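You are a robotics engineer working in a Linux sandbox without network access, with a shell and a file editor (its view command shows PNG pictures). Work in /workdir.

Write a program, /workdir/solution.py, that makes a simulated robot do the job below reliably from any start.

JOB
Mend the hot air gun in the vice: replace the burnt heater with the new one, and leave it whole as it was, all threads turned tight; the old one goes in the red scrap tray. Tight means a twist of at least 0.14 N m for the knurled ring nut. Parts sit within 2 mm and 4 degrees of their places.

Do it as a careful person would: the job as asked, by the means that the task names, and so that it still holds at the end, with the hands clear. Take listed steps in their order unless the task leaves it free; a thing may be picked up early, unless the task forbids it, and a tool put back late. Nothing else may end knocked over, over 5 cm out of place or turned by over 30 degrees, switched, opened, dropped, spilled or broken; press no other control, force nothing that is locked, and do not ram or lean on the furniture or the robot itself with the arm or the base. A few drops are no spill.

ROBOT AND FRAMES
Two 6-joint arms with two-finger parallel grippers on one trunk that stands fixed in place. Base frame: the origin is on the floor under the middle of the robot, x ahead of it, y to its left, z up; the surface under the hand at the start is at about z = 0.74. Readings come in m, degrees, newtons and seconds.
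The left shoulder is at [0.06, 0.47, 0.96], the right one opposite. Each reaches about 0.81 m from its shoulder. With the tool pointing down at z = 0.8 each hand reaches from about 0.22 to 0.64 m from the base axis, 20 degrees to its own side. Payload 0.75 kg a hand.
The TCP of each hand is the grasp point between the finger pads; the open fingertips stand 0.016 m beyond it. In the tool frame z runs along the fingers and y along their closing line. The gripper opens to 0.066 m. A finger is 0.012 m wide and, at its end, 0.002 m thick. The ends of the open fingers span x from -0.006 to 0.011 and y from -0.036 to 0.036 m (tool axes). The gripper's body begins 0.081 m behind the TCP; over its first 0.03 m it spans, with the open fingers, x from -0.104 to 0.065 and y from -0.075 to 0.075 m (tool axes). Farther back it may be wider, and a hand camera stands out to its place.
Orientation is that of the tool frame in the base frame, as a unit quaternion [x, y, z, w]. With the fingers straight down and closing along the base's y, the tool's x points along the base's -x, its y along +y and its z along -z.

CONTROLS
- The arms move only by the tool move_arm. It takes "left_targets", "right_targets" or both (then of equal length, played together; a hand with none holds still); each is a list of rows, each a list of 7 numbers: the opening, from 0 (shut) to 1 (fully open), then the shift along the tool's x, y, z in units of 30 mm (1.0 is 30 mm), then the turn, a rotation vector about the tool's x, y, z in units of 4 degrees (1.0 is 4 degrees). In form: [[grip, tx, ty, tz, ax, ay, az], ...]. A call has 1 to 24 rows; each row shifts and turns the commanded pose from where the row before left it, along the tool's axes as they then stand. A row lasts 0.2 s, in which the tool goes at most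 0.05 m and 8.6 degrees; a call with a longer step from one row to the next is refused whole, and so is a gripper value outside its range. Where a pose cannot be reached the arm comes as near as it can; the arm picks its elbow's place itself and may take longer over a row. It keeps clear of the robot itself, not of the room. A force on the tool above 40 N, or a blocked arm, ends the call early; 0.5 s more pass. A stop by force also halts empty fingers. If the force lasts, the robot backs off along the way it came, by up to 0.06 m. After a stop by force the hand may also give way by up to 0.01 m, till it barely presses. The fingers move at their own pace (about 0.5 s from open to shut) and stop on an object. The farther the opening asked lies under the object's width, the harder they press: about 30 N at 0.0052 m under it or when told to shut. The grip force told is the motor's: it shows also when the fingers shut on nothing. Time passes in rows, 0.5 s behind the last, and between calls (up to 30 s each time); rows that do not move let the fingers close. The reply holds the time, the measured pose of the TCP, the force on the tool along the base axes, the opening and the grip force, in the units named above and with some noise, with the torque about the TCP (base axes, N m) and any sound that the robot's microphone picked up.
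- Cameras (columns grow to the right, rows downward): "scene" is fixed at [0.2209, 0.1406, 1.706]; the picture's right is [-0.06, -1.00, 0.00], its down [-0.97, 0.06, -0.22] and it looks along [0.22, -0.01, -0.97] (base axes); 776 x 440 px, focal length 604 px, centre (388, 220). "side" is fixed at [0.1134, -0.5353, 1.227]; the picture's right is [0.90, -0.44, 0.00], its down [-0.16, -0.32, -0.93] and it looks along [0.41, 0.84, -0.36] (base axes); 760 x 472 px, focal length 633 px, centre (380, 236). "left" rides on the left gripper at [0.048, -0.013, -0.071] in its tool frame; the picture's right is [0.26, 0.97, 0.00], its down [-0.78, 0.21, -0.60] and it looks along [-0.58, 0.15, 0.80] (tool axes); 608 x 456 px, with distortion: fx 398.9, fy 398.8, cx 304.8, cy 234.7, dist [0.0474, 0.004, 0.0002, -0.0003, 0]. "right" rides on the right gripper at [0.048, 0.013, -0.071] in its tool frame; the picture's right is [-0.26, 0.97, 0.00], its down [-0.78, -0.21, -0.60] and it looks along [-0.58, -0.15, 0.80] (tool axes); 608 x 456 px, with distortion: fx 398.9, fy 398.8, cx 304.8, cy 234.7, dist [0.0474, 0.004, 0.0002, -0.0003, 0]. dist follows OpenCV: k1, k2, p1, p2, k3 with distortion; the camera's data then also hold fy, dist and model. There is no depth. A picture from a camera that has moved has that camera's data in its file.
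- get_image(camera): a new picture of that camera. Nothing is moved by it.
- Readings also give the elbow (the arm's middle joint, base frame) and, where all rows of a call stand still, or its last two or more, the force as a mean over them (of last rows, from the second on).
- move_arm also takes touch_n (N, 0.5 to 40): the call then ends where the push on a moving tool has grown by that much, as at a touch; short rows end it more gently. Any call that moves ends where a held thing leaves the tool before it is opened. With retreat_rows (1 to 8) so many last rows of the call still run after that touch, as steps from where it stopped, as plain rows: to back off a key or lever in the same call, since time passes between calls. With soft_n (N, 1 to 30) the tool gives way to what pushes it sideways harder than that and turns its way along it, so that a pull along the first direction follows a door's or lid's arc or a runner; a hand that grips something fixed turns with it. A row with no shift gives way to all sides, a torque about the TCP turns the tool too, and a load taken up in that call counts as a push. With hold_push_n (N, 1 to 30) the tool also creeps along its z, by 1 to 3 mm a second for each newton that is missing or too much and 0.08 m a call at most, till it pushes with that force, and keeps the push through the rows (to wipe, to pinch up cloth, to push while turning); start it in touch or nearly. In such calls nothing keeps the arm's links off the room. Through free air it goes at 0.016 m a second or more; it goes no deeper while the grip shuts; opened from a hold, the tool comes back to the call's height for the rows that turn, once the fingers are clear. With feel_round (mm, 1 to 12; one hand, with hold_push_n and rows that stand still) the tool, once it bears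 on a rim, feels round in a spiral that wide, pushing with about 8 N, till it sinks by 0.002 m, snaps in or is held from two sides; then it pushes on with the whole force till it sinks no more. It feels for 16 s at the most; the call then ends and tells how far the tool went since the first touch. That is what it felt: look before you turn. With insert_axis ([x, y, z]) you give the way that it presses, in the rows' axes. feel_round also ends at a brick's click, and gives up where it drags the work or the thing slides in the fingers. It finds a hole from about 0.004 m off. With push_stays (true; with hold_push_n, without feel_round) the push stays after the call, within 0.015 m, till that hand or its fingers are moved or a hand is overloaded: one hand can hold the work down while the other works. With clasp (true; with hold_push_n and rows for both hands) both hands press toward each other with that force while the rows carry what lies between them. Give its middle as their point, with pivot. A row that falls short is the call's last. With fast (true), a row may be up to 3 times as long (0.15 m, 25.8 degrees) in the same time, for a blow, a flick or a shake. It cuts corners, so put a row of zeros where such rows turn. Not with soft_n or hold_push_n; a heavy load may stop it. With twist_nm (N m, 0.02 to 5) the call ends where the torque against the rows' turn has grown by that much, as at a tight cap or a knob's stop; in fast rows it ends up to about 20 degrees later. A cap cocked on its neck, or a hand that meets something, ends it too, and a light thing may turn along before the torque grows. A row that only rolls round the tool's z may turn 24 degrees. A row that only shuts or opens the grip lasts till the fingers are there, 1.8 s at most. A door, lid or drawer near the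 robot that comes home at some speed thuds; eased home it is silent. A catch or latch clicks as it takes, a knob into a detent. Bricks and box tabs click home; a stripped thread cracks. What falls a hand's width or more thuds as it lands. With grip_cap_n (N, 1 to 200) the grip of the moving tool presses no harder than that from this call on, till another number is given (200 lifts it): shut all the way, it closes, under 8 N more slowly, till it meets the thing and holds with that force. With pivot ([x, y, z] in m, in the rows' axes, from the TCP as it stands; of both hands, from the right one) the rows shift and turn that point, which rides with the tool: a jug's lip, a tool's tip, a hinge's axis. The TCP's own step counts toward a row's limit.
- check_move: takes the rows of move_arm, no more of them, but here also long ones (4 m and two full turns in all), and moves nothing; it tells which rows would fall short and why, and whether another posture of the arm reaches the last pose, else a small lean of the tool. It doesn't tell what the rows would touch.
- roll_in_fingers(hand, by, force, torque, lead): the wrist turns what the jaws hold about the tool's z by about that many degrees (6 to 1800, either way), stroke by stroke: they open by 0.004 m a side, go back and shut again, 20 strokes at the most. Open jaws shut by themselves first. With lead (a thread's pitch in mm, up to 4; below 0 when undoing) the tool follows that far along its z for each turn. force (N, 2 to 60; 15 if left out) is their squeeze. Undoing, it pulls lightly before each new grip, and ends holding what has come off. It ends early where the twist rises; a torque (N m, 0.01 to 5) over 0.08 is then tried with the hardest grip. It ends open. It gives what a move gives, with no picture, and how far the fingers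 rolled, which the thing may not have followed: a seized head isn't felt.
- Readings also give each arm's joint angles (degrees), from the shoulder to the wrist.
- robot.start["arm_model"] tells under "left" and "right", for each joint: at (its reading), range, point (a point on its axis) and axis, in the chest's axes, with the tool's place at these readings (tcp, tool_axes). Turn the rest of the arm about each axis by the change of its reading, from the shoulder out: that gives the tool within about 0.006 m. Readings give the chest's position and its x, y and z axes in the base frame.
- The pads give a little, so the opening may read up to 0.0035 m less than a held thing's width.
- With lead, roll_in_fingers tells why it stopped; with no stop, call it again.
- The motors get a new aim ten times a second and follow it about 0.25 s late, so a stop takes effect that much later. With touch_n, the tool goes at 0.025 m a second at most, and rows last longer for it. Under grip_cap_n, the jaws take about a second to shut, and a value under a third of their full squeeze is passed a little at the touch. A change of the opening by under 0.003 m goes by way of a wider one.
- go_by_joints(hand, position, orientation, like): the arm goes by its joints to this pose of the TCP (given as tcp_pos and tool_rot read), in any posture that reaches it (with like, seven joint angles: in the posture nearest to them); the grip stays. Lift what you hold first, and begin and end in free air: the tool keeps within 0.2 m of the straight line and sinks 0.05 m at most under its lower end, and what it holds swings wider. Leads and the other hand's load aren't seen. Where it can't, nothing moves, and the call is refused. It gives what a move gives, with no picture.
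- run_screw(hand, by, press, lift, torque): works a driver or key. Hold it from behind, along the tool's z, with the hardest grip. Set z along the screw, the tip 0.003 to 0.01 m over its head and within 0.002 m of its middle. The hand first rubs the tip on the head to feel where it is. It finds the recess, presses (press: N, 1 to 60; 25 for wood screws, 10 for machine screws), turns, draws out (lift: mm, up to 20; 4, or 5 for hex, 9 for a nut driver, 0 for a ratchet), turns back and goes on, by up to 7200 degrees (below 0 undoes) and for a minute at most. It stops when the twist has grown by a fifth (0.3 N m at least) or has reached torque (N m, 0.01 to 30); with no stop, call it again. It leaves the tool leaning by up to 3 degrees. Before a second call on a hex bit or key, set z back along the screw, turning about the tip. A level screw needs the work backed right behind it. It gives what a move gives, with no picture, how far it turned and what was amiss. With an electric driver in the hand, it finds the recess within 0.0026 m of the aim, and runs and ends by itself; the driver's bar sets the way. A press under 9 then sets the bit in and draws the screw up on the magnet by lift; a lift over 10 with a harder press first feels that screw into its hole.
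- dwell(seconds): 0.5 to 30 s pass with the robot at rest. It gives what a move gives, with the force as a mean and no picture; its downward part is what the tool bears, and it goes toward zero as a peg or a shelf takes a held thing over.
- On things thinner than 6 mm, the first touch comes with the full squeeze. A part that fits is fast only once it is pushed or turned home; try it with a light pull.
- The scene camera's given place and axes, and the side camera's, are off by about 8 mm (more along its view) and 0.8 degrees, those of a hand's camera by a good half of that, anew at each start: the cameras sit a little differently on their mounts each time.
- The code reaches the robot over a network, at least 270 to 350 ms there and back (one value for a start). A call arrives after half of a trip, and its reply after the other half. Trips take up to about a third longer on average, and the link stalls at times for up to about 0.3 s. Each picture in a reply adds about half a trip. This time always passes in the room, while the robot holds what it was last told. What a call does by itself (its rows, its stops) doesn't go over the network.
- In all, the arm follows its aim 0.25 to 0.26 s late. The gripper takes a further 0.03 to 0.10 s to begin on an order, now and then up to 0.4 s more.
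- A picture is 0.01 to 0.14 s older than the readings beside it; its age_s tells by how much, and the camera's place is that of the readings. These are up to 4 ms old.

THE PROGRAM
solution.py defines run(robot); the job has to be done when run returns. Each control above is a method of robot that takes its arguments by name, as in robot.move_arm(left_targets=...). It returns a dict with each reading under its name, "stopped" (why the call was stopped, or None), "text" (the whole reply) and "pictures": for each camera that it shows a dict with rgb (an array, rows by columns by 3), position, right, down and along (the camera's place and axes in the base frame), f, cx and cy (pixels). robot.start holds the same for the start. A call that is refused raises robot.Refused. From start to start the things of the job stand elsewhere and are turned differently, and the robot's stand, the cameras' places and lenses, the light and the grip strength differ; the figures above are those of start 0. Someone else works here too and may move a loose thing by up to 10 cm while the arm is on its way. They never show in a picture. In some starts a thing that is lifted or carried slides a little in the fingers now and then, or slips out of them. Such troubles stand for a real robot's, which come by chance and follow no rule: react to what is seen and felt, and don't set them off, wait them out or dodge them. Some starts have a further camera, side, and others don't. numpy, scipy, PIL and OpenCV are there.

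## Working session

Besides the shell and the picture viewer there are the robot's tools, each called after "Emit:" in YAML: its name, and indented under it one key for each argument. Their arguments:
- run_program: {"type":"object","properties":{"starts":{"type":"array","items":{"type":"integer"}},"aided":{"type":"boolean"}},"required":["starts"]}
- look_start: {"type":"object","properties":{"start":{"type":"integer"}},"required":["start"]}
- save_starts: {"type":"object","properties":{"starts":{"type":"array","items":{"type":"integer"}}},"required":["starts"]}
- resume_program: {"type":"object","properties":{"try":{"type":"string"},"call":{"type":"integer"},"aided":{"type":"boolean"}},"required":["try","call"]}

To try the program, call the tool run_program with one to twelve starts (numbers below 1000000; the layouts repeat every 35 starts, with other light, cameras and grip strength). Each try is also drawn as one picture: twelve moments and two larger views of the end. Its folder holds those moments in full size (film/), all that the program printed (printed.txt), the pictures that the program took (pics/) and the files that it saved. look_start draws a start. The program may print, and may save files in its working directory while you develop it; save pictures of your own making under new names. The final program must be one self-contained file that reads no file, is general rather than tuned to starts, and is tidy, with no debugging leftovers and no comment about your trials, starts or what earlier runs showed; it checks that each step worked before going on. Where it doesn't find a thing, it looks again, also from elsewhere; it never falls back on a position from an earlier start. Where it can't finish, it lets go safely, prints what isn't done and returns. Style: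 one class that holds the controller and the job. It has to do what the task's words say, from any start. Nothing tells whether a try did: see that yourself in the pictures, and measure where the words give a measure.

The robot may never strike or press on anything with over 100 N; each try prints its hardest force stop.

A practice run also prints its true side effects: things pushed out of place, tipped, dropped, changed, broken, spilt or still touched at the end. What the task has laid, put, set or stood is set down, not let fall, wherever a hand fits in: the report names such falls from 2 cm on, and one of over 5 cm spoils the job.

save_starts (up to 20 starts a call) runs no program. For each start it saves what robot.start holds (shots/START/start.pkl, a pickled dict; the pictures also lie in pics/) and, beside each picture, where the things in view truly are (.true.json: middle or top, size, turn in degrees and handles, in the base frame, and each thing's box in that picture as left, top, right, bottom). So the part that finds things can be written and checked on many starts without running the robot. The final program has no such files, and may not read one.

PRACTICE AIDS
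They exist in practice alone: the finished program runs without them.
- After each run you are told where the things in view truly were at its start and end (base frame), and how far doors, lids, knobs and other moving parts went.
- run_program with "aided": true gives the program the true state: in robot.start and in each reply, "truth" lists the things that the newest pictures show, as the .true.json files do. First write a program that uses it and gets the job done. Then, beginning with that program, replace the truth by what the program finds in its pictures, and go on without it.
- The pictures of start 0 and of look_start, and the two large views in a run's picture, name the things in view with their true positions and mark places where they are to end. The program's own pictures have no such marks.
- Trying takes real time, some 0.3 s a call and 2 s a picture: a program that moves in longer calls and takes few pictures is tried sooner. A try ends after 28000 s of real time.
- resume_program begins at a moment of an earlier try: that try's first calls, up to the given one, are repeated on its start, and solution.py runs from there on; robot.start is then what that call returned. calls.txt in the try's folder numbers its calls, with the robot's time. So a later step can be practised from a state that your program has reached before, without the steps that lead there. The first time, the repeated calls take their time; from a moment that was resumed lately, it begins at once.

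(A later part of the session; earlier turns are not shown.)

```bash
cd /workdir; cat src/71_plan.py src/80_find.py src/81_nut.py
```

```text
    def carried(self, name):
        return self.held is not None and name in self.family(self.held)

    def obstacles(self, spare=()):
        return np.vstack([(0, 0, 0, 0)] + [np.c_[apply(self.where(name), balls[:, :3]), balls[:, 3]]
                                           for name, balls in BALLS.items()
                                           if name in self.things and name not in spare and not self.carried(name)])

    def clearance(self, poses, spare=()):
        """Least room between the hand with its load, at any of these poses, and the table or a thing."""
        balls, half = self.obstacles(spare), self.gap() / 2
        boxes = np.r_[GRIPPER, [((-0.025, -half - 0.035, -0.081), (0.03, half + 0.035, -0.03)),
                                ((-0.012, -half - 0.012, -0.03), (0.015, half + 0.012, -0.005)),
                                ((-0.004, -half - 0.005, -0.005), (0.011, half + 0.005, 0.016))]]
        load = [(apply(inv(self.where("hand")) @ self.where(name), own[:, :3]), own[:, 3])
                for name, own in BALLS.items() if name in self.things and self.carried(name)]
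        room = 1.0
        for T in poses:
            centres = apply(inv(T), balls[:, :3])[:, None]
            outside = np.linalg.norm(centres - np.clip(centres, boxes[:, 0], boxes[:, 1]), axis=2)
            lowest = T[2, 3] + (boxes * T[2, :3]).min(1).sum(1)
            room = min(room, (outside - balls[:, 3:]).min(), lowest.min() - TABLE)
            for points, radii in load:
                room = min(room, (np.linalg.norm(centres - points, axis=2) - radii - balls[:, 3:]).min())
        return room

    def outward(self, point):
        return bearing(point - self.arms["left"].points[0])

    def reachable(self, T, bend=20):
        return self.posture(T, bend) is not None

    def drawn_in(self, T):
        """The pose, shifted toward the shoulder as far as it takes to reach it."""
        inward = -turn("z", self.outward(T[:3, 3]))[:, 0]
        tried = (moved(T, inward * distance) for distance in np.arange(0, 0.3, 0.01))
        return next((near for near in tried if self.reachable(near, 15)), T)

    def travel(self, T, tolerance=None):
        """Goes to a pose in free air, over whatever stands between."""
        here = self.where("hand")
        wanted = min(0.02, 0.8 * self.clearance([here, T]))
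        best, best_room = [T], -1.0
        for level in np.r_[0, max(here[2, 3], T[2, 3]) + np.arange(0, 0.2, 0.02)]:
            stops = [self.drawn_in(moved(end, UP * (level - end[2, 3]))) for end in (here, T) if level > end[2, 3]] + [T]
            room = self.clearance([pose(a[:3, 3] + share * (b[:3, 3] - a[:3, 3]),
                                        a[:3, :3] @ spin(share * unspin(a[:3, :3].T @ b[:3, :3])))
                                   for a, b in zip([here] + stops, stops) for share in np.linspace(0.1, 1, 16)])
            if room > best_room and all(self.reachable(stop, 5) for stop in stops):
                best, best_room = stops, room
            if best_room >= wanted:
                break
        for stop in best:
            self.go(stop, tolerance if stop is T else None)

    def awkwardness(self, poses, spare=()):
        """A cost for poses with a stretched elbow, a straight wrist or little room; infinite if one cannot be taken."""
        postures = [self.posture(T, 12) for T in poses]
        if any(q is None for q in postures):
            return np.inf
        elbow, wrist = np.min(postures, 0)[[2, 4]] / DEG
        room = self.clearance(poses, spare) / MM
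        return 0.6 * max(50 - elbow, 0) + 0.6 * max(25 - wrist, 0) + 2 * max(14 - room, 0) if room > 3 else np.inf
    # ------------------------------------------------------------ finding the things

    def vantage(self, point, distance):
        """A clear hand pose from which its camera sees the point between the fingers, from that far or more."""
        R = facing(self.outward(point))
        for farther in np.arange(0, 0.2, 0.02):
            eye = apply(self.mount, (distance + farther) * unit(np.array([0.05, -0.1, 1])))
            T = self.drawn_in(pose(point - R @ eye, R))
            if self.clearance([T]) > 0.02:
                break
        return T

    def outlooks(self):
        """Cameras and hand poses that between them show the whole work area."""
        yield "scene", pose((0.3, 0.47, 1.0), facing(0))
        for y in (0.15, -0.03, 0.33):
            yield "left", self.vantage(np.array([0.44, y, TABLE]), 0.42)

    def discover(self, *names):
        """Searches from one outlook after another until all the named things have shown."""
        for camera, T in self.outlooks():
            self.travel(T)
            view = self.picture(camera)
            names = [name for name in names if not self.search(view, name)]
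            if not names:
                return
        raise RuntimeError(f"the {TITLES[names[0]]} was not found")

    def locate(self, name):
        """Looks from near by at a thing on the table, and around for it if it has been moved."""
        for attempt in range(4):
            spot = self.where(name)[:3, 3]
            self.travel(self.vantage(spot + 0.03 * UP, 0.22))
            if self.follow(self.picture(), name):
                return
            self.travel(self.vantage(spot, 0.38))
            if attempt > 1 or not self.search(self.picture(), name, spot[:2, None] + [-0.13, 0.13]):
                self.discover(name)
        raise RuntimeError(f"the {TITLES[name]} was not found")

    def confirm(self, name):
        """Takes a new look at a thing, with what it stands on."""
        if not any(self.follow(self.picture(), self.root(name)) for _ in range(2)):
            raise RuntimeError(f"the {TITLES[name]} is not where it was")

    def survey(self):
        """Finds the things, and learns from them and the fingers how the hand and its camera truly stand."""
        self.drive(self.solve(pose((0.27, -0.35, 1.05), facing(0)), "right"), side="right")
        self.discover("vice", "stand", "tray")
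        self.define("tube", "vice", pose((0, 0, TUBE_SEAT)), 0.4, 0.3)
        self.define("nut", "vice", pose((0, 0, NUT_SEAT)), (0.3, 0.3, 0.7), 0.3)
        self.define("new", "stand", pose((0, 0, STAND_SEAT)), 0.4, (0.5, 0.5, 2))
        self.travel(self.vantage(apply(self.where("vice"), (0, 0, 0.05)), 0.3))
        for gap in (0.014, 0.035, 0.066):
            self.set_gap(gap)
            self.see(self.picture(), "finger a", "finger b")
        self.confirm("vice")
        self.travel(self.vantage(apply(self.where("vice"), (0, 0, 0.07)), 0.18))
        self.confirm("vice")
        self.surveyed = True
    # ------------------------------------------------------------ the ring nut

    def nut_pose(self, wrist=0):
        """Fingertips on the upper half of the nut, with the last joint at about that angle."""
        point = apply(self.where("nut"), (0, 0, NUT_HEIGHT + 0.0085))
        for tilt in range(12):
            T = pose(point, facing(self.outward(point), tilt) @ turn("z", -wrist))
            if self.reachable(T, 14):
                return T
        raise RuntimeError("the ring nut is out of reach")

    def roll(self, degrees, pace=20, rest=0, **options):
        """Turns the hand about its own axis; above 0 is anticlockwise from above."""
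        n = int(abs(degrees) / pace) + 1
        return self.play([self.aims["left"] @ pose(rotation=turn("z", -degrees * min(k / n, 1)))
                          for k in range(1, n + rest + 1)], **options)

    def wrist(self):
        return self.q[5] / DEG

    def off_centre(self):
        return np.linalg.norm((self.where("hand") - self.nut_pose())[:2, 3])

    def reach_nut(self):
        T = self.nut_pose()
        self.set_gap(0.066)
        self.travel(self.drawn_in(moved(T, 0.05 * T[:3, 0] + 0.03 * UP)))
        self.confirm("vice")
        self.go(moved(self.nut_pose(), 0.008 * UP), pace=0.01)
        self.confirm("vice")
        self.go(self.nut_pose(), pace=0.005)

    def unwind(self, wrist):
        """Opens and rolls the hand around the nut."""
        self.set_gap(0.054)
        if self.off_centre() > 4 * MM:
            self.go(self.nut_pose(self.wrist()), 2 * MM, pace=0.005)
        self.roll(wrist - self.wrist())

    def pinch_nut(self, wrist, force):
        self.unwind(wrist)
        self.see(self.picture(), *self.family("vice"))
        self.go(self.nut_pose(wrist), 1.5 * MM, pace=0.005)
        self.set_gap(0, grip_cap_n=force)
        if not 0.031 < self.gap() < 0.038:
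            raise RuntimeError("the fingers did not close on the ring nut")

    def advance_nut(self, degrees):
        nut = self.things["nut"]
        nut.pose[2, 3] = np.clip(nut.pose[2, 3] + PITCH * degrees / 360, NUT_SEAT, NUT_FREE)
        self.loosen("nut", (0, 0, 0.4), 0)

    def comes_up(self):
        """Pulls lightly, notes whether the hand rose, and goes back."""
        start, q = self.where("hand"), self.q
        self.drive(self.need_posture(moved(start, 0.008 * UP)), pace=0.002)
        rise = self.where("hand")[2, 3] - start[2, 3]
        self.drive(q, pace=0.002)
        return rise > 0.005

    def undo_nut(self):
        self.reach_nut()
        self.thread = "stuck"
        for stroke in range(8):
            self.pinch_nut(-160, 25 if stroke else 200)
            self.roll(320)
            self.advance_nut(320)
            if stroke >= 3 and self.comes_up():
                self.thread = "free"
                self.unwind(0)
                return
        raise RuntimeError("the ring nut did not come off its thread")

    def screw_down(self):
        """One stroke of tightening, in small steps wherever the nut resists. Tells whether it got tight."""
        easy, hard = 4, 0
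        while self.wrist() > -150:
            if easy >= 4:
                easy *= self.roll(max(-160 - self.wrist(), -180), pace=8, twist_nm=0.1)
                continue
            self.roll(-3, pace=2, rest=3)
            twist = self.state["left_wrist_torque"][2]
            easy = easy + 1 if twist < 0.11 else 0
            hard += twist > 0.2
            if twist > TIGHT or hard > 15 or hard > 2 and self.off_centre() > 4 * MM:
                return True
        return False

    def tighten_nut(self):
        self.reach_nut()
        for _ in range(8):
            self.pinch_nut(160, 8 if self.thread == "free" else 200)
            self.thread = "started"
            tight = self.screw_down()
            self.advance_nut(self.wrist() - 160)
            if tight:
                break
        self.unwind(0)
        self.loosen("nut", (0, 0, 1.5), 0)
        self.confirm("vice")
        self.back_off()
        self.confirm("vice")
        if not tight or self.things["nut"].pose[2, 3] > NUT_SEAT + 1.8 * MM:
            self.thread = "stuck"
            raise RuntimeError("the ring nut did not draw down tight")
        self.thread = "tight"
```

```bash
cd /workdir; cat src/82_carry.py src/83_fit.py src/84_main.py
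```

```text
    # ------------------------------------------------------------ taking and setting down

    def grip_pose(self, name, R):
        point = apply(self.where(name), (0, 0, GRIP_HEIGHT[name]))
        return pose(point - R @ PAD, R)

    def choose_grip(self, name, lift, also):
        """The best way to hold an upright thing, there and at the poses that also gives for it."""
        out, best, least = self.outward(self.where(name)[:3, 3]), None, np.inf
        for cost, swing, tilt in sorted((tilt + abs(swing) / 4, swing, tilt)
                                        for swing in range(-60, 61, 10) for tilt in range(0, 61, 4)):
            if cost < least:
                T = self.grip_pose(name, facing(out + swing, tilt))
                poses = [T, moved(T, lift * UP), moved(T, -0.04 * T[:3, 2])] + also(T)
                cost += self.awkwardness(poses, self.family(name) + ["old", "new"] * (name == "tube"))
                if cost < least:
                    best, least = T[:3, :3], cost
        if best is None:
            raise RuntimeError(f"there is no way to reach the {TITLES[name]}")
        return best

    def grasp(self, name, lift=0.0, also=lambda T: []):
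        self.set_gap(0.05)
        R = self.choose_grip(name, lift, also)
        self.travel(self.drawn_in(moved(self.grip_pose(name, R), -0.05 * R[:, 2])))
        spot = self.where(name)
        self.confirm(name)
        if np.linalg.norm(unstep(inv(spot) @ self.where(name))[:3]) > 0.012:
            raise RuntimeError(f"the {TITLES[name]} has been moved")
        self.go(self.grip_pose(name, R), pace=0.01)
        self.confirm(name)
        self.go(self.grip_pose(name, R), 1 * MM, pace=0.004)
        self.set_gap(0, grip_cap_n=30)
        if abs(self.gap() - WIDTH[name]) > 0.003:
            raise RuntimeError(f"the fingers did not close on the {TITLES[name]}")
        held = inv(self.where("hand")) @ self.where(name)
        held[1, 3] = 0
        self.define(name, "hand", held, 1.2, 2)
        self.held = name
        if name == "tube":
            self.define("nut", "tube", pose((0, 0, NUT_SEAT - TUBE_SEAT)), 0.4, 0.5)

    def take(self, name, lift, also=lambda T: []):
        if self.held != name:
            if self.root(name) != "vice":
                self.locate(self.root(name))
            self.grasp(name, lift, also)
            self.go(moved(self.where("hand"), lift * UP), pace=0.004)
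        self.watch()

    def watch(self, *others):
        """Looks at the held thing, and at others that should be in view."""
        if self.gap() < WIDTH[self.held] - 0.005:
            raise RuntimeError(f"the {TITLES[self.held]} has slipped out")
        view = self.picture()
        if self.held == "tube":
            *aside, height = apply(inv(self.where("vice")), self.where("tube")[:3, 3])
            if np.hypot(*aside) < 0.005:
                self.define("nut", "tube", pose((0, 0, max(NUT_FREE - height, NUT_SEAT - TUBE_SEAT))),
                            (0.4, 0.4, 1.5 if height < TUBE_SEAT + 0.007 else 0.4), 0.5)
        self.follow(view, self.held)
        return [self.follow(view, name) for name in others]

    def bringing(self, goal):
        """The hand's pose that brings the held thing to the goal."""
        return goal @ inv(self.things[self.held].pose)

    def upright(self, position, heading):
        """The held thing upright at a position, turned so that the hand has that heading."""
        R = self.where(self.held)[:3, :3]
        level = aligning(R[:, 2], UP)
        now = bearing(level @ self.where("hand")[:3, 1]) - 90
        return pose(position, turn("z", heading - now) @ level @ R)

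    def release(self, parent=None, gap=0.045):
        name, T = self.held, self.where(self.held)
        self.set_gap(gap)
        self.held = None
        self.define(name, parent, inv(self.where(parent)) @ T, 1.5, 1.5)

    def back_off(self):
        hand = self.where("hand")
        self.go(self.drawn_in(moved(hand, -0.05 * hand[:3, 2])), pace=0.012)

    def free_spot(self):
        """A place on the mat before the vice that is well away from everything."""
        balls = self.obstacles()
        spots = apply(self.where("vice"), np.array(grid((-130, -110), range(-40, 201, 20), 0)) * MM)
        room = (np.linalg.norm(spots[:, None, :2] - balls[:, :2], axis=2) - balls[:, 3]).min(1)
        reach = np.linalg.norm((spots - self.arms["left"].points[0])[:, :2], axis=1)
        return spots[np.argmax(np.minimum(room, 0.065) - 0.1 * abs(reach - 0.4))]

    def park_tube(self):
        if self.on_gun("nut"):
            self.define("nut", "tube", inv(self.where("tube")) @ self.where("nut"), 0.5, 1)
        self.take("tube", 0.075)
        if not self.scrapped:
            self.define("old", "vice", pose((0, 0, HEATER_SEAT)), 0.5, (1, 1, 3))
        spot = self.free_spot()
        self.travel(self.bringing(self.upright(spot + 0.03 * UP, self.outward(spot))))
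        self.watch()
        self.go(self.bringing(self.upright(spot - 0.002 * UP, self.outward(spot))), pace=0.004)
        self.release()
        self.define("tube", None, pose((*self.where("tube")[:2, 3], TABLE)), (2, 2, 0.3), 0.5)
        self.define("nut", "tube", np.eye(4), 0.4, 0.5)
        self.follow(self.picture(), "tube")
        self.go(moved(self.where("hand"), 0.07 * UP), pace=0.015)

    def tray_pose(self, quarter, lean, height=0.0):
        """The hand's pose that leans the held heater along an axis of the tray, with its plug over the bottom."""
        tray = self.where("tray")
        heading = bearing(tray[:3, 0]) + 90 * quarter
        way = turn("z", heading)
        goal = self.upright(apply(tray, (0, 0, 0.007 + height)) + (0.015, 0.03)[quarter % 2] * way[:, 0], heading)
        goal[:3, :3] = spin(-lean * DEG * way[:, 1]) @ goal[:3, :3]
        return self.bringing(goal)

    def tray_cost(self, way):
        poses = [self.tray_pose(*way, height) for height in (0, 0.05)]
        swing = wrap(bearing(poses[0][:3, 2]) - self.outward(poses[0][:3, 3]))
        return self.awkwardness(poses, ["tray"]) + abs(swing) / 9 + 2 * abs(way[1] - 50) + 15 * (1 - way[0] % 2)

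    def scrap_old(self):
        if self.held == "old":
            self.locate("tray")
        self.take("old", 0.03)
        way = min(((quarter, lean) for quarter in range(4) for lean in (50, 45, 40, 35)), key=self.tray_cost)
        self.travel(self.tray_pose(*way, 0.05))
        for height in (0.02, 0):
            if not self.watch("tray")[0]:
                raise RuntimeError("the scrap tray is not where it was")
            self.go(self.tray_pose(*way, height), pace=0.006)
        self.picture()
        self.release(gap=0.035)
        del self.things["old"]
        self.scrapped = True
        self.go(moved(self.where("hand"), 0.06 * UP), pace=0.015)
        self.picture()
    # ------------------------------------------------------------ putting together

    def guide(self, seat, height, tolerance, stride, most=0.008):
        """Steers the held thing over its seat by the camera as it sinks to a height. Tells whether it got there."""
        lowest, idle = np.inf, 0
        while True:
            self.watch("vice")
            off = self.where(self.held)[:3, 3] - seat()[:3, 3]
            above, aside = off[2] - height, np.linalg.norm(off[:2])
            if above < lowest - 0.5 * MM:
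                lowest, idle = above, 0
            if idle > 4 or above < 1.2 * MM and aside < tolerance * (1 + idle / 6):
                return above < 1.2 * MM
            idle += 1
            self.nudge(moved(self.bringing(seat()), off[2] * UP), np.clip(above, 0, stride), most)

    def insert(self, seat, gates):
        """Lowers the held thing to its seat, through gates (height, play, height once it is in)."""
        self.travel(self.bringing(moved(seat(), (gates[0][0] + 0.025) * UP)))
        self.watch("vice")
        self.go(self.bringing(moved(seat(), (gates[0][0] + 0.01) * UP)), pace=0.004)
        for height, play, inside in gates:
            self.guide(seat, height + 0.003, play, 0.005)
            idling = self.load()
            for dither in np.array([(0, 0, 0), (0, 0, 0), (1, 0, 0), (-1, 0, 0), (0, 1, 0), (0, -1, 0)]) * 0.8 * MM:
                def aside():
                    return moved(seat(), dither)
                if self.load() > idling:
                    self.nudge(self.where("hand"), idling - 0.003 - self.load())
                    self.guide(aside, height + 0.003, play, 0)
                if self.guide(aside, inside, 0.003, 0.003, idling + 0.012):
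                    break
            else:
                raise RuntimeError(f"the {TITLES[self.held]} did not go into its seat")

    def press(self, depths, until=lambda: False):
        """Pushes straight down, harder step by step, and lets up again."""
        q, idling = self.q, min(self.load(), 0)
        for depth in depths:
            self.play([self.loaded(q, idling + depth - less) for less in (0.003, 0, 0, 0)])
            if until():
                break
        self.play([self.loaded(self.q, idling + less) for less in (0.006, 0.003, 0)])

    def socket_pose(self, R, height=0.0):
        """Where the heater belongs, turned the way that is nearest to R."""
        seat = self.where("vice") @ pose((0, 0, HEATER_SEAT + height))
        return seat if seat[:3, 0] @ R[:, 0] > 0 else seat @ pose(rotation=turn("z", 180))

    def fit_new(self):
        def at_socket(T):
            start = self.where("new")
            return [self.socket_pose(start[:3, :3], height) @ inv(start) @ T for height in (0, 0.035)]

        if self.on_gun("new"):
            self.grasp("new")
        else:
            self.take("new", 0.03, at_socket)
            R = self.where("new")[:3, :3]
            self.insert(lambda: self.socket_pose(R), [(0.007, 0.55 * MM, 0.0015)])
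        steep = self.where("hand")[2, 2] < -0.9
        if not self.snapped:
            self.press(np.arange(0.01, 0.032 if steep else 0.016, 0.004), lambda: self.snapped)
        self.release("vice")
        self.follow(self.picture(), "vice")
        self.back_off()

    def over_gun(self, T, height):
        """The hand's pose over the gun, facing outward, if it holds the tube as it would at T."""
        seat, tube = apply(self.where("vice"), (0, 0, TUBE_SEAT + height)), self.where("tube")
        R = turn("z", self.outward(seat) - bearing(T[:3, 1]) + 90)
        return pose(seat, R @ tube[:3, :3]) @ inv(tube) @ T

    def refit_tube(self):
        self.take("tube", 0.03, lambda T: [self.over_gun(T, height) for height in (0, 0.09)])
        R = self.upright(np.zeros(3), self.outward(self.where("vice")[:3, 3]))[:3, :3]
        self.insert(lambda: pose(apply(self.where("vice"), (0, 0, TUBE_SEAT)), R),
                    [(0.0625, 1.2 * MM, 0.056), (0.0085, 0.7 * MM, 0)])
        self.press([0.01])
        self.release("vice")
        self.define("nut", "vice", pose((0, 0, NUT_FREE)), (0.4, 0.4, 1.5), 1)
        self.follow(self.picture(), "vice")
    # ------------------------------------------------------------ the course of the job

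    def next_step(self):
        if not self.surveyed:
            return self.survey
        if self.on_gun("tube") and (self.thread == "stuck" or self.thread != "free" and not self.snapped):
            return self.undo_nut
        if not self.snapped:
            if self.on_gun("tube") or self.held == "tube":
                return self.park_tube
            return self.fit_new if self.scrapped else self.scrap_old
        if not self.on_gun("tube"):
            return self.refit_tube
        return None if self.thread == "tight" else self.tighten_nut

    def get_clear(self):
        """Takes the hand out of whatever went wrong."""
        if self.held and self.gap() < WIDTH[self.held] - 0.005:
            raise SystemExit("lost")
        if not self.held:
            self.set_gap(0.055)
        self.go(self.drawn_in(moved(self.where("hand"), (0.07 if self.held == "tube" else 0.04) * UP)), pace=0.006)

    def withdraw(self):
        self.set_gap(0.066)
        self.travel(pose((0.3, 0.35, 1.03), facing(-20)))

    def work(self):
        troubles = []
        for _ in range(30):
            step_ = self.next_step()
            if step_ is None or len(troubles) > 6:
                break
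            try:
                step_()
            except RuntimeError as trouble:
                troubles.append(trouble)
                print(f"Trouble: {trouble}")
                self.get_clear()
        self.withdraw()
        print("Done." if self.next_step() is None else "Not done.")
```

```bash
cd /workdir; cat dev/debug.py dev/build.py dev/nud.py dev/off.py dev/lg.sh dev/show.py; ls; ls runs 2>/dev/null | tail -20; nproc
```

```text
import sys,os,pickle,time,traceback; sys.path.insert(0,'/workdir/dev')
from main import *
np.set_printoptions(suppress=True,precision=1,linewidth=200)
SC=np.r_[[1000]*3,[1/DEG]*3]
TN={'tube':'steel heater tube','nut':'knurled ring nut','new':'new heater','old':'burnt heater','stand':'heater stand','tray':'red scrap tray'}
MID={'tube':.043,'nut':.0075,'new':.033,'old':.033,'stand':.013,'tray':.014}
def fmt(v): return '['+' '.join(f'{x:.1f}' for x in v)+']'
class Proxy:
    def __init__(s,r,owner): s._r=r; s._o=owner; s.start=r.start; s.Refused=getattr(r,'Refused',Exception)
    def __getattr__(s,n):
        f=getattr(s._r,n)
        def g(**k):
            r=f(**k); o=s._o; o.n+=1
            if n=='get_image': o.raw=r['pictures'][k['camera']]; o.truth={t['name']:t for t in r.get('truth') or []}; o.npic+=1
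            else:
                o.moves.append((o.n,n,dict(o.aims),{k:v for k,v in r.items() if k.startswith('left') or k in('clock','stopped')}))
                e=[l for l in r['text'].split('\n') if l and not l.startswith(('right','chest','left','clock','stops so far','stopped in'))]
                if r['stopped'] or e: o.log('  !!',r['stopped'],e)
            if n=='get_image' and 'heard' in r['text']: o.log('  !! img',[l for l in r['text'].split('\n') if 'heard' in l])
            return r
        return g
class Dbg(HeaterSwap):
    def __init__(s,robot):
        s.moves=[]; s.drives=[]; s.n=0; s.npic=0; s.truth={}; s.f=open('log.txt','w'); s.im=None
        s.robot=Proxy(robot,s)
        if 'arm_model' in robot.start and robot.start.get('clock',1)==0: super().__init__(s.robot)
    def log(s,*a): print(s.n,*a,file=s.f,flush=True)
    def snap(s): return {k:v for k,v in s.__dict__.items() if k not in('robot','f','raw','im','state','moves','drives')}|{'state':{k:v for k,v in s.state.items() if k not in('pictures','truth')}}
    def check(s,name): pickle.dump(s.snap(),open(f'ck_{s.n}.pkl','wb')); s.log('=====',name,'t',s.state['clock'])
    def restore(s,path): s.__dict__.update(pickle.load(open(path,'rb')))
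    def picture(s,camera='left'):
        v=super().picture(camera); os.makedirs('v',exist_ok=True)
        pickle.dump((s.snap(),s.raw,camera),open(f'v/{s.n}.pkl','wb'))
        s.im=(255*(s.raw['rgb']/255.)**0.7).astype(np.uint8); s.tag=s.n; cv2.imwrite(f'v/{s.n}.jpg',s.im[...,::-1]); return v
    def draw(s,view,names,change=None,bad=False):
        for n,m in s.outlines(view,names,change).items():
            px,nn=edge_normals(view,m,s.in_view(view,n,change)); d,w=choose_edges(*edge_offers(view,px,nn,3),1.2)
            for p,ww in zip(np.round(px).astype(int),w): s.im[p[1]:p[1]+2,p[0]:p[0]+2]=(255,0,0) if bad else (0,255,0) if ww>.4 else (255,0,255)
        cv2.imwrite(f'v/{s.tag}.jpg',s.im[...,::-1])
    def fit(s,view,names,**k):
        s.lastfit=f=super().fit(view,names,**k); s.__dict__.get('fits',[]).append(f); return f
    def terr(s,names):
        o=[]
        for n in names:
            t=s.truth.get(TN.get(n))
            if t and 'centre' in t:
                T=s.where(n); o.append(f"{n}{fmt((apply(T,(0,0,MID[n]))-t['centre'])*1000)}"+(f"y{wrap(bearing(T[:3,0])-90-t['yaw'],180):.0f}" if n in('new','old','stand','tray') else '')+f" t{np.degrees(np.arccos(min(1,T[2,2]))):.1f}/{t['tilt']}")
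        return ' '.join(o)
    def see(s,view,*names,**k):
        ok=super().see(view,*names,**k); f=s.lastfit
        s.draw(view,names,None if ok else getattr(f,'change',None),not ok)
        s.log('see','OK' if ok else 'FAIL',f'{f.score:.2f} n{getattr(f,"count",0)} s{getattr(f,"strain",0):.0f}',' '.join(f'{n}:{v:.2f}' for n,v in f.scores.items()),
              'M'+fmt(unstep(inv(s.mount)@s.things['left'].pose)*SC) if 'finger a' in names else 'D'+fmt(s.offsets/DEG)+fmt(s.things['hand'].pose[:3,3]*1000),s.terr(names),
              'H'+fmt(unstep(pose(rotation=np.diag([-1.,1,-1]))@s.things[s.held].pose)[:3]*1000) if s.held in names else '')
        del s.lastfit; return ok
    def search(s,view,name,*a,**k):
        ok=super().search(view,name,*a,**k); s.log('search',name,ok,fmt(s.where(name)[:3,3]*1000) if ok else '',s.terr([name]) if ok else '')
        if ok: s.draw(view,[name])
        return ok
    def go(s,T,tolerance=None,*a,**k):
        t=s.state['clock']; r=super().go(T,tolerance,*a,**k); H=s.where('hand')
        s.log('  go',fmt(T[:3,3]*1000),f'h{bearing(T[:3,1])-90:.0f} t{np.degrees(np.arccos(min(1,-T[2,2]))):.0f} err',fmt((H[:3,3]-T[:3,3])*1000),f'{np.linalg.norm(unspin(H[:3,:3].T@T[:3,:3]))/DEG:.1f}',f"{s.state['clock']-t:.0f}s F",fmt(s.state['left_wrist_force'])); return r
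    def drive(s,last,pace=0.03,side='left'):
        q=s.q; r=super().drive(last,pace,side)
        if side=='left': s.drives.append((s.n,q,last,s.q,s.held,pace))
        return r
    def nudge(s,T,sink=0,*a,**k):
        e0=s.where('hand')[:3,3]-T[:3,3]; z=s.reading()[2,3]
        r=super().nudge(T,sink,*a,**k); s.log('    nudge',fmt(e0*1000),'->',fmt((s.where('hand')[:3,3]-T[:3,3])*1000),f"aimz {(s.aims['left'][2,3]-s.reading()[2,3])*1000:.1f} F",fmt(s.state['left_wrist_force']),
            'rel'+fmt(apply(inv(s.where('vice')),s.where(s.held)[:3,3])*1000) if s.held else ''); return r
    def set_gap(s,m,**k):
        r=super().set_gap(m,**k)
        if m==0: s.log('  grip',s.gap(),s.state['left_grasp_force'])
        return r
    def follow(s,view,name):
        s.fits=[]; ok=super().follow(view,name); fs=s.fits; del s.fits
        names=s.family(name); f=max(fs,key=lambda g:g.score+0.03*(g is fs[0]))
        s.draw(view,names,None if ok else getattr(f,'change',None),not ok)
        s.log('fol','OK' if ok else 'FAIL','/'.join(f'{g.score:.2f}' for g in fs),'WIDE' if f is not fs[0] else '',f'n{getattr(f,"count",0)} s{getattr(f,"strain",0):.0f}',' '.join(f'{n}:{v:.2f}' for n,v in f.scores.items()),
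              'D'+fmt(s.offsets/DEG),s.terr(names),'H'+fmt(unstep(pose(rotation=np.diag([-1.,1,-1]))@s.things[s.held].pose)[:3]*1000) if s.held in names else '')
        s.__dict__.pop('lastfit',0); return ok
    def roll(s,degrees,pace=20,**k):
        r=super().roll(degrees,pace,**k)
        if pace<20: s.log(f'    roll {degrees:.0f} w{s.wrist():.1f} tq',s.state['left_wrist_torque'][2],f'off {s.off_centre()*1000:.1f} z{(s.where("hand")[2,3]-.74)*1000:.1f} gap',s.gap())
        return r
    def press(s,*a,**k):
        z=s.where('hand')[:3,3]; n=len(s.moves); super().press(*a,**k)
        s.log('  press',[(round((m[3]['left_tcp_pos'][2]-m[2]['left'][2,3])*1000),m[3]['left_wrist_force'][2]) for m in s.moves[n:]],fmt((s.where('hand')[:3,3]-z)*1000),s.snapped)
    def next_step(s):
        f=super().next_step(); s.check(f.__name__ if f else 'end'); return f
    def get_clear(s):
        s.log('TROUBLE',traceback.format_exc().strip().split('\n')[-1]); super().get_clear()
def play(robot,resume=None,steps=None,cls=Dbg):
    J=cls(robot)
    if resume:
        import glob
        J.restore(glob.glob(f'/workdir/runs/{resume[0]}/{resume[1]}.pkl')[0])
    try:
        if steps:
            for f in steps: f(J)
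        else: J.work()
    except BaseException:
        J.log(traceback.format_exc()); print(traceback.format_exc()[-300:])
        try: J.picture(); J.picture('scene')
        except Exception: pass
    pickle.dump((J.moves,J.drives,J.arms['left']),open('moves.pkl','wb'))
    return J
import glob,sys
def text(): return '\n\n\n'.join(open(f).read().strip('\n') if not f.split('/')[-1].startswith(('6','7','8')) else '@@'+open(f).read().strip('\n') for f in sorted(glob.glob('/workdir/src/*.py'))).replace('\n\n\n@@','\n\n')+'\n'
open('/workdir/dev/main.py','w').write(text())
import sys,re
for l in open(f'/workdir/runs/{sys.argv[1]}/log.txt'):
    try: n=int(l.split()[0])
    except: continue
    if int(sys.argv[2])<=n<=int(sys.argv[3]):
        if 'nudge' in l and 'rel' in l:
            m=re.search(r'aimz (\S+) F \[(\S+) (\S+) (\S+)\] rel\[(.*)\]',l); print(f'{n}:[{m[5]}]a{float(m[1]):.0f}f{float(m[4]):.0f}',end=' ')
        elif '!!' in l: print(l.split('!!')[1].strip()[:60],end=' ')
        elif '  go' in l: print(f'\n{n} go',l.split('go')[1].split(' F')[0].strip(),end=' ')
print()
# offline helpers
import sys,glob,pickle; sys.path.insert(0,'/workdir/dev')
from debug import *
from sheet import sheet
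def state(run,n):
    d=sorted(glob.glob(f'/workdir/runs/{run}*'))[0]
    snap,raw,cam=pickle.load(open(f'{d}/v/{n}.pkl','rb'))
    J=HeaterSwap.__new__(HeaterSwap); J.__dict__.update(snap); J.raw=raw
    return J,make_view(raw,cam)
def zoom(J,view,names,box=None,k=3,change=None,g=0.7,dots=True):
    x0,y0,x1,y1=box or (0,0,*view.size)
    im=(255*(J.raw['rgb'][y0:y1,x0:x1]/255.)**g).astype(np.uint8); im=cv2.resize(im,None,fx=k,fy=k,interpolation=cv2.INTER_CUBIC)
    if dots:
      for n,m in J.outlines(view,names,change,spacing=5).items():
        px,nn=edge_normals(view,m,J.in_view(view,n,change)); d,w=choose_edges(*edge_offers(view,px,nn,3),1.2)
        for p,ww in zip((px-[x0,y0]+.5)*k-.5,w): cv2.circle(im,tuple(np.round(p).astype(int)),1,(0,255,0) if ww>.4 else (255,0,255),-1)
    return im
def show(ims,cols=None):
    h=max(i.shape[0] for i in ims); w=max(i.shape[1] for i in ims); sheet(ims,'/workdir/pics/z.png',cols or len(ims),w,h)
def plot(x,y,c=None,title='',w=360,h=260,xl=None,yl=None,line=False):
    im=np.full((h,w,3),255,np.uint8); x=np.asarray(x,float); y=np.asarray(y,float)
    xl=xl or (x.min(),x.max()+1e-9); yl=yl or (y.min(),y.max()+1e-9)
    X=lambda v:int(35+(v-xl[0])/(xl[1]-xl[0])*(w-45)); Y=lambda v:int(h-18-(v-yl[0])/(yl[1]-yl[0])*(h-40))
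    for lim,ax in((xl,0),(yl,1)):
        s=10**np.floor(np.log10((lim[1]-lim[0])/3)); s*=[k for k in(1,2,5,10) if (lim[1]-lim[0])/(s*k)<8][0]
        for v in np.arange(np.ceil(lim[0]/s),np.floor(lim[1]/s)+1)*s:
            col=(120,)*3 if abs(v)<1e-9 else (220,)*3
            if ax==0: cv2.line(im,(X(v),20),(X(v),h-18),col); cv2.putText(im,f'{v:g}',(X(v)-8,h-4),0,.35,(0,0,0))
            else: cv2.line(im,(35,Y(v)),(w-10,Y(v)),col); cv2.putText(im,f'{v:g}',(0,Y(v)+4),0,.35,(0,0,0))
    c=np.arange(len(x)) if c is None else np.asarray(c,float); cs=cv2.applyColorMap(((c-c.min())/(np.ptp(c)+1e-9)*255).astype(np.uint8),cv2.COLORMAP_JET)[:,0,::-1]
    for i,(a,b,k) in enumerate(zip(x,y,cs)):
        cv2.circle(im,(X(a),Y(b)),2,tuple(map(int,k)),-1)
        if line and i: cv2.line(im,(X(x[i-1]),Y(y[i-1])),(X(a),Y(b)),(150,150,150))
    cv2.putText(im,title,(60,14),0,.45,(0,0,0)); return im
#!/bin/bash
# lg.sh run from to [regex]
awk -v a=$2 -v b=$3 '$1>=a && $1<=b' runs/$1/log.txt | grep -E "${4:-.}" | sed 's/  */ /g' | cut -c1-${5:-170}
import sys,glob,cv2; sys.path.insert(0,'/workdir/dev')
from sheet import sheet
d=sorted(glob.glob(f'/workdir/runs/{sys.argv[1]}*'))[0]; have=sorted(int(f.split('/')[-1][:-4]) for f in glob.glob(d+'/v/*.jpg'))
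idx=[]
for a in sys.argv[2].split(','):
    lo,hi=(a.split('-')*2)[:2]; idx+=[i for i in have if int(lo)<=i<=int(hi)]
cols=int(sys.argv[3]) if len(sys.argv)>3 else 3; w=int(sys.argv[4]) if len(sys.argv)>4 else 500
sheet([cv2.imread(f'{d}/v/{i}.jpg')[...,::-1] for i in idx],'/workdir/pics/z.png',cols,w,w*3//4,labels=idx)
dev
pics
runs
shots
solution.py
src
src_v1
src_v2
start0
tab.py
015_start8
016_start0
017_start0
018_start0
019_start0
020_start0
021_start0
021_start14
021_start17
021_start24
021_start4
021_start8
022_start1
022_start14
022_start17
022_start2
022_start3
022_start5
022_start6
022_start7
2
```

```bash
cd /workdir; grep -n "=====" runs/022_start7/log.txt; python3 dev/nud.py 022_start7 0 10000 | cut -c1-1500 | tail -40
```

```text
1:0 ===== survey t 0.0
13:13 ===== undo_nut t 27.2
34:50 ===== park_tube t 110.6
51:68 ===== scrap_old t 150.5
75:92 ===== fit_new t 201.5
129:136 ===== refit_tube t 292.8
220:204 ===== tighten_nut t 421.4
276:269 ===== end t 589.2
278:271 ===== end t 595.4
63 go [345.1 180.1 818.4] h-45 t1 err [2.1 2.6 1.4] 0.5 3s 
65 go [344.9 180.2 786.5] h-45 t1 err [1.3 1.0 1.8] 0.4 5s 
68 go [346.3 181.0 858.5] h-46 t1 err [1.6 0.7 -0.3] 0.5 4s 
70 go [455.1 100.3 943.0] h-43 t0 err [-0.7 0.9 -0.9] 0.6 3s 
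72 go [454.5 100.8 892.8] h-43 t0 err [0.9 0.1 -3.6] 0.5 4s 
79 go [454.7 100.7 892.2] h-43 t0 err [0.6 -0.2 -2.2] 0.3 17s None ['heard: pop'] 
81 go [455.2 100.7 920.1] h-43 t0 err [1.7 -0.9 -0.4] 0.6 4s 
83 go [465.3 280.4 919.7] h-87 t49 err [1.9 -2.1 -1.1] 0.3 6s 
84 go [465.3 280.4 832.4] h-87 t49 err [0.1 -3.6 -0.7] 0.7 2s 
86 go [464.8 280.4 802.5] h-87 t50 err [1.1 -1.9 0.1] 0.5 4s 
88 go [464.7 280.5 782.5] h-87 t50 err [0.2 -2.5 1.9] 0.5 4s 
91 go [465.4 277.9 844.5] h-87 t50 err [1.1 -2.8 1.4] 0.8 3s 
93 go [466.3 274.7 887.4] h-88 t50 err [0.9 -2.5 -0.9] 0.8 3s 
94 go [358.7 -16.5 887.4] h-56 t0 err [0.9 -0.2 -2.8] 0.8 6s 
97 go [406.3 -38.9 851.1] h-56 t16 err [0.7 0.7 -3.6] 1.0 3s 
99 go [413.8 -50.1 803.1] h-56 t16 err [0.9 -0.4 -2.3] 0.5 4s 
106 go [413.5 -49.9 803.1] h-56 t16 err [-0.2 0.9 -3.5] 0.7 17s 
108 go [413.8 -48.7 828.9] h-56 t15 err [0.6 -0.8 -0.6] 0.5 4s 
110 go [414.3 -49.5 921.8] h-56 t15 err [1.1 -1.8 -0.4] 0.8 5s 
111 go [452.9 101.9 921.8] h-44 t16 err [1.4 -1.8 -1.5] 0.5 3s 
113 go [452.4 102.0 907.1] h-44 t16 err [1.6 -0.4 1.9] 0.3 4s 115:[0.9 -0.4 114.5]a-4f2 117:[0.8 -0.2 111.5]a-6f4 119:[-1.0 1.5 106.2]a-3f-0 121:[-0.6 0.3 105.2]a-2f0 123:[0.1 -0.0 105.2]a-2f0 126:[1.3 -0.8 104.5]a-4f2 128:[1.3 -0.7 102.9]a-6f9 130:[0.6 -0.2 100.0]a-4f3 None ['heard: snap'] 
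136 go [443.4 109.6 936.2] h-45 t15 err [2.3 -2.6 0.5] 0.5 4s 
137 go [285.2 205.4 887.4] h-45 t0 err [2.0 0.1 0.9] 0.3 3s 
140 go [344.4 183.7 840.0] h-45 t4 err [3.8 -2.0 1.1] 0.3 2s 
142 go [346.9 181.2 790.1] h-45 t4 err [2.5 -0.7 0.2] 0.3 4s 
149 go [347.1 181.1 790.1] h-45 t4 err [1.8 -0.0 -0.7] 0.6 17s 
151 go [348.8 181.3 819.3] h-45 t4 err [2.9 -0.4 0.2] 0.6 4s 
153 go [351.6 180.7 984.8] h-46 t3 err [3.0 0.2 -0.4] 0.7 4s 
154 go [455.2 99.8 984.8] h-43 t4 err [3.3 -1.7 -0.3] 0.7 3s 
156 go [455.3 99.8 969.7] h-43 t4 err [2.6 -2.8 -2.8] 0.4 4s 158:[1.4 -1.2 170.0]a6f3 160:[1.3 -0.5 166.5]a10f2 162:[1.3 0.2 160.5]a16f2 166:[1.5 -0.2 154.5]a17f2 168:[0.7 0.6 147.4]a19f1 170:[0.6 0.4 143.1]a18f1 172:[1.1 -0.2 141.9]a14f-0 174:[0.1 0.6 136.1]a15f0 176:[1.2 -0.4 136.6]a10f-2 178:[1.4 -0.4 136.9]a4f-1 180:[0.7 -0.0 134.5]a2f2 182:[0.1 -0.6 133.7]a-2f-2 184:[-0.2 0.7 127.6]a-1f-2 186:[1.0 -0.4 123.9]a-2f2 188:[-0.5 0.9 116.7]a0f3 190:[0.5 0.0 117.2]a-0f-2 193:[-0.1 0.9 114.2]a-0f2 195:[0.3 0.7 111.8]a-1f1 197:[0.7 0.2 109.7]a-2f1 199:[0.8 0.3 108.9]a-3f0 
206 go [417.3 136.0 898.1] h-43 t0 err [3.1 -1.8 -2.1] 0.5 2s 
208 go [453.6 102.0 876.5] h-43 t0 err [2.0 -1.3 -0.6] 0.6 4s 
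210 go [453.6 102.0 868.1] h-43 t0 err [4.4 -1.8 4.5] 0.6 3s 
214 go [453.6 102.0 868.1] h-47 t0 err [1.6 -0.7 -0.6] 0.7 8s 
222 go [453.3 102.0 869.3] h-243 t0 err [1.1 -0.8 -3.5] 0.7 17s 
234 go [453.4 102.0 868.6] h-243 t0 err [1.3 -0.6 -3.1] 0.7 17s 
244 go [453.4 102.0 867.6] h-243 t0 err [0.7 -0.1 -1.8] 1.0 11s 
256 go [453.4 102.0 866.3] h-243 t0 err [0.4 0.0 -2.9] 0.9 17s stopped in row 23 (left hand): the torque grew by the amount 
268 go [452.7 101.5 912.7] h-41 t1 err [-0.4 0.6 3.1] 0.9 4s 
271 go [300.0 350.0 1030.0] h-20 t0 err [-5.1 -0.2 -0.3] 1.0 4s 
```

```bash
cd /workdir; cat /tmp/creep.py; cat runs/022_start7/printed.txt | head; head -30 runs/022_start7/calls.txt | cut -c1-250
```

```text
import sys; sys.path.insert(0,'/workdir/dev')
from off import *
import re
ims=[]
np.set_printoptions(precision=2)
for st in (7,2,14,3):
    run=f'022_start{st}'
    moves,drives,arm=pickle.load(open(f'/workdir/runs/{run}/moves.pkl','rb'))
    L=open(f'/workdir/runs/{run}/log.txt').read().split('\n')
    nud={int(l.split()[0]) for l in L if ' nudge ' in l and 'rel' in l}
    prev=None; X=[];Y=[];C=[]
    for n,name,aims,s in moves:
        T=pose(s['left_tcp_pos'],Rotation.from_quat(s['left_tool_rot']).as_matrix())
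        q=backward(arm,T,np.radians(s['left_joint angles'])[arm.used]); a=backward(arm,aims['left'],q) if q is not None else None
        if n in nud and a is not None and s['left_wrist_force'][2]<5:
            X.append((a-q)/DEG); Y.append((q-prev[0])/DEG); C.append(n)
            if st==7 and 155<n<186: print(n,'lag',((a-q)/DEG)[:5],'moved',((q-prev[0])/DEG)[:5],round(s['clock']-prev[1],1))
        prev=q,s['clock']
    X=np.array(X);Y=np.array(Y)
    ims+=[plot(X[:,j],Y[:,j],C,title=f'{st} j{j+1} moved vs lag',w=340,h=220) for j in (0,1,2,3,4)]
show(ims,5)
Done.
1 4.9 s move_arm
2 8.2 s move_arm
3 8.6 s get_image
4 17.9 s move_arm
5 19.2 s move_arm
6 19.6 s get_image
7 21.3 s move_arm
8 21.6 s get_image
9 23.1 s move_arm
10 23.5 s get_image
11 24.1 s get_image
12 27.2 s move_arm
13 27.6 s get_image
14 29.0 s move_arm
15 31.2 s move_arm
16 31.6 s get_image
17 35.0 s move_arm
18 35.3 s get_image
19 38.0 s move_arm
20 39.2 s move_arm
21 41.6 s move_arm
22 42.0 s get_image
23 44.7 s move_arm
24 45.9 s move_arm
25 50.1 s move_arm
26 51.4 s move_arm
27 55.5 s move_arm
28 55.8 s get_image
29 58.3 s move_arm
30 61.1 s move_arm
```

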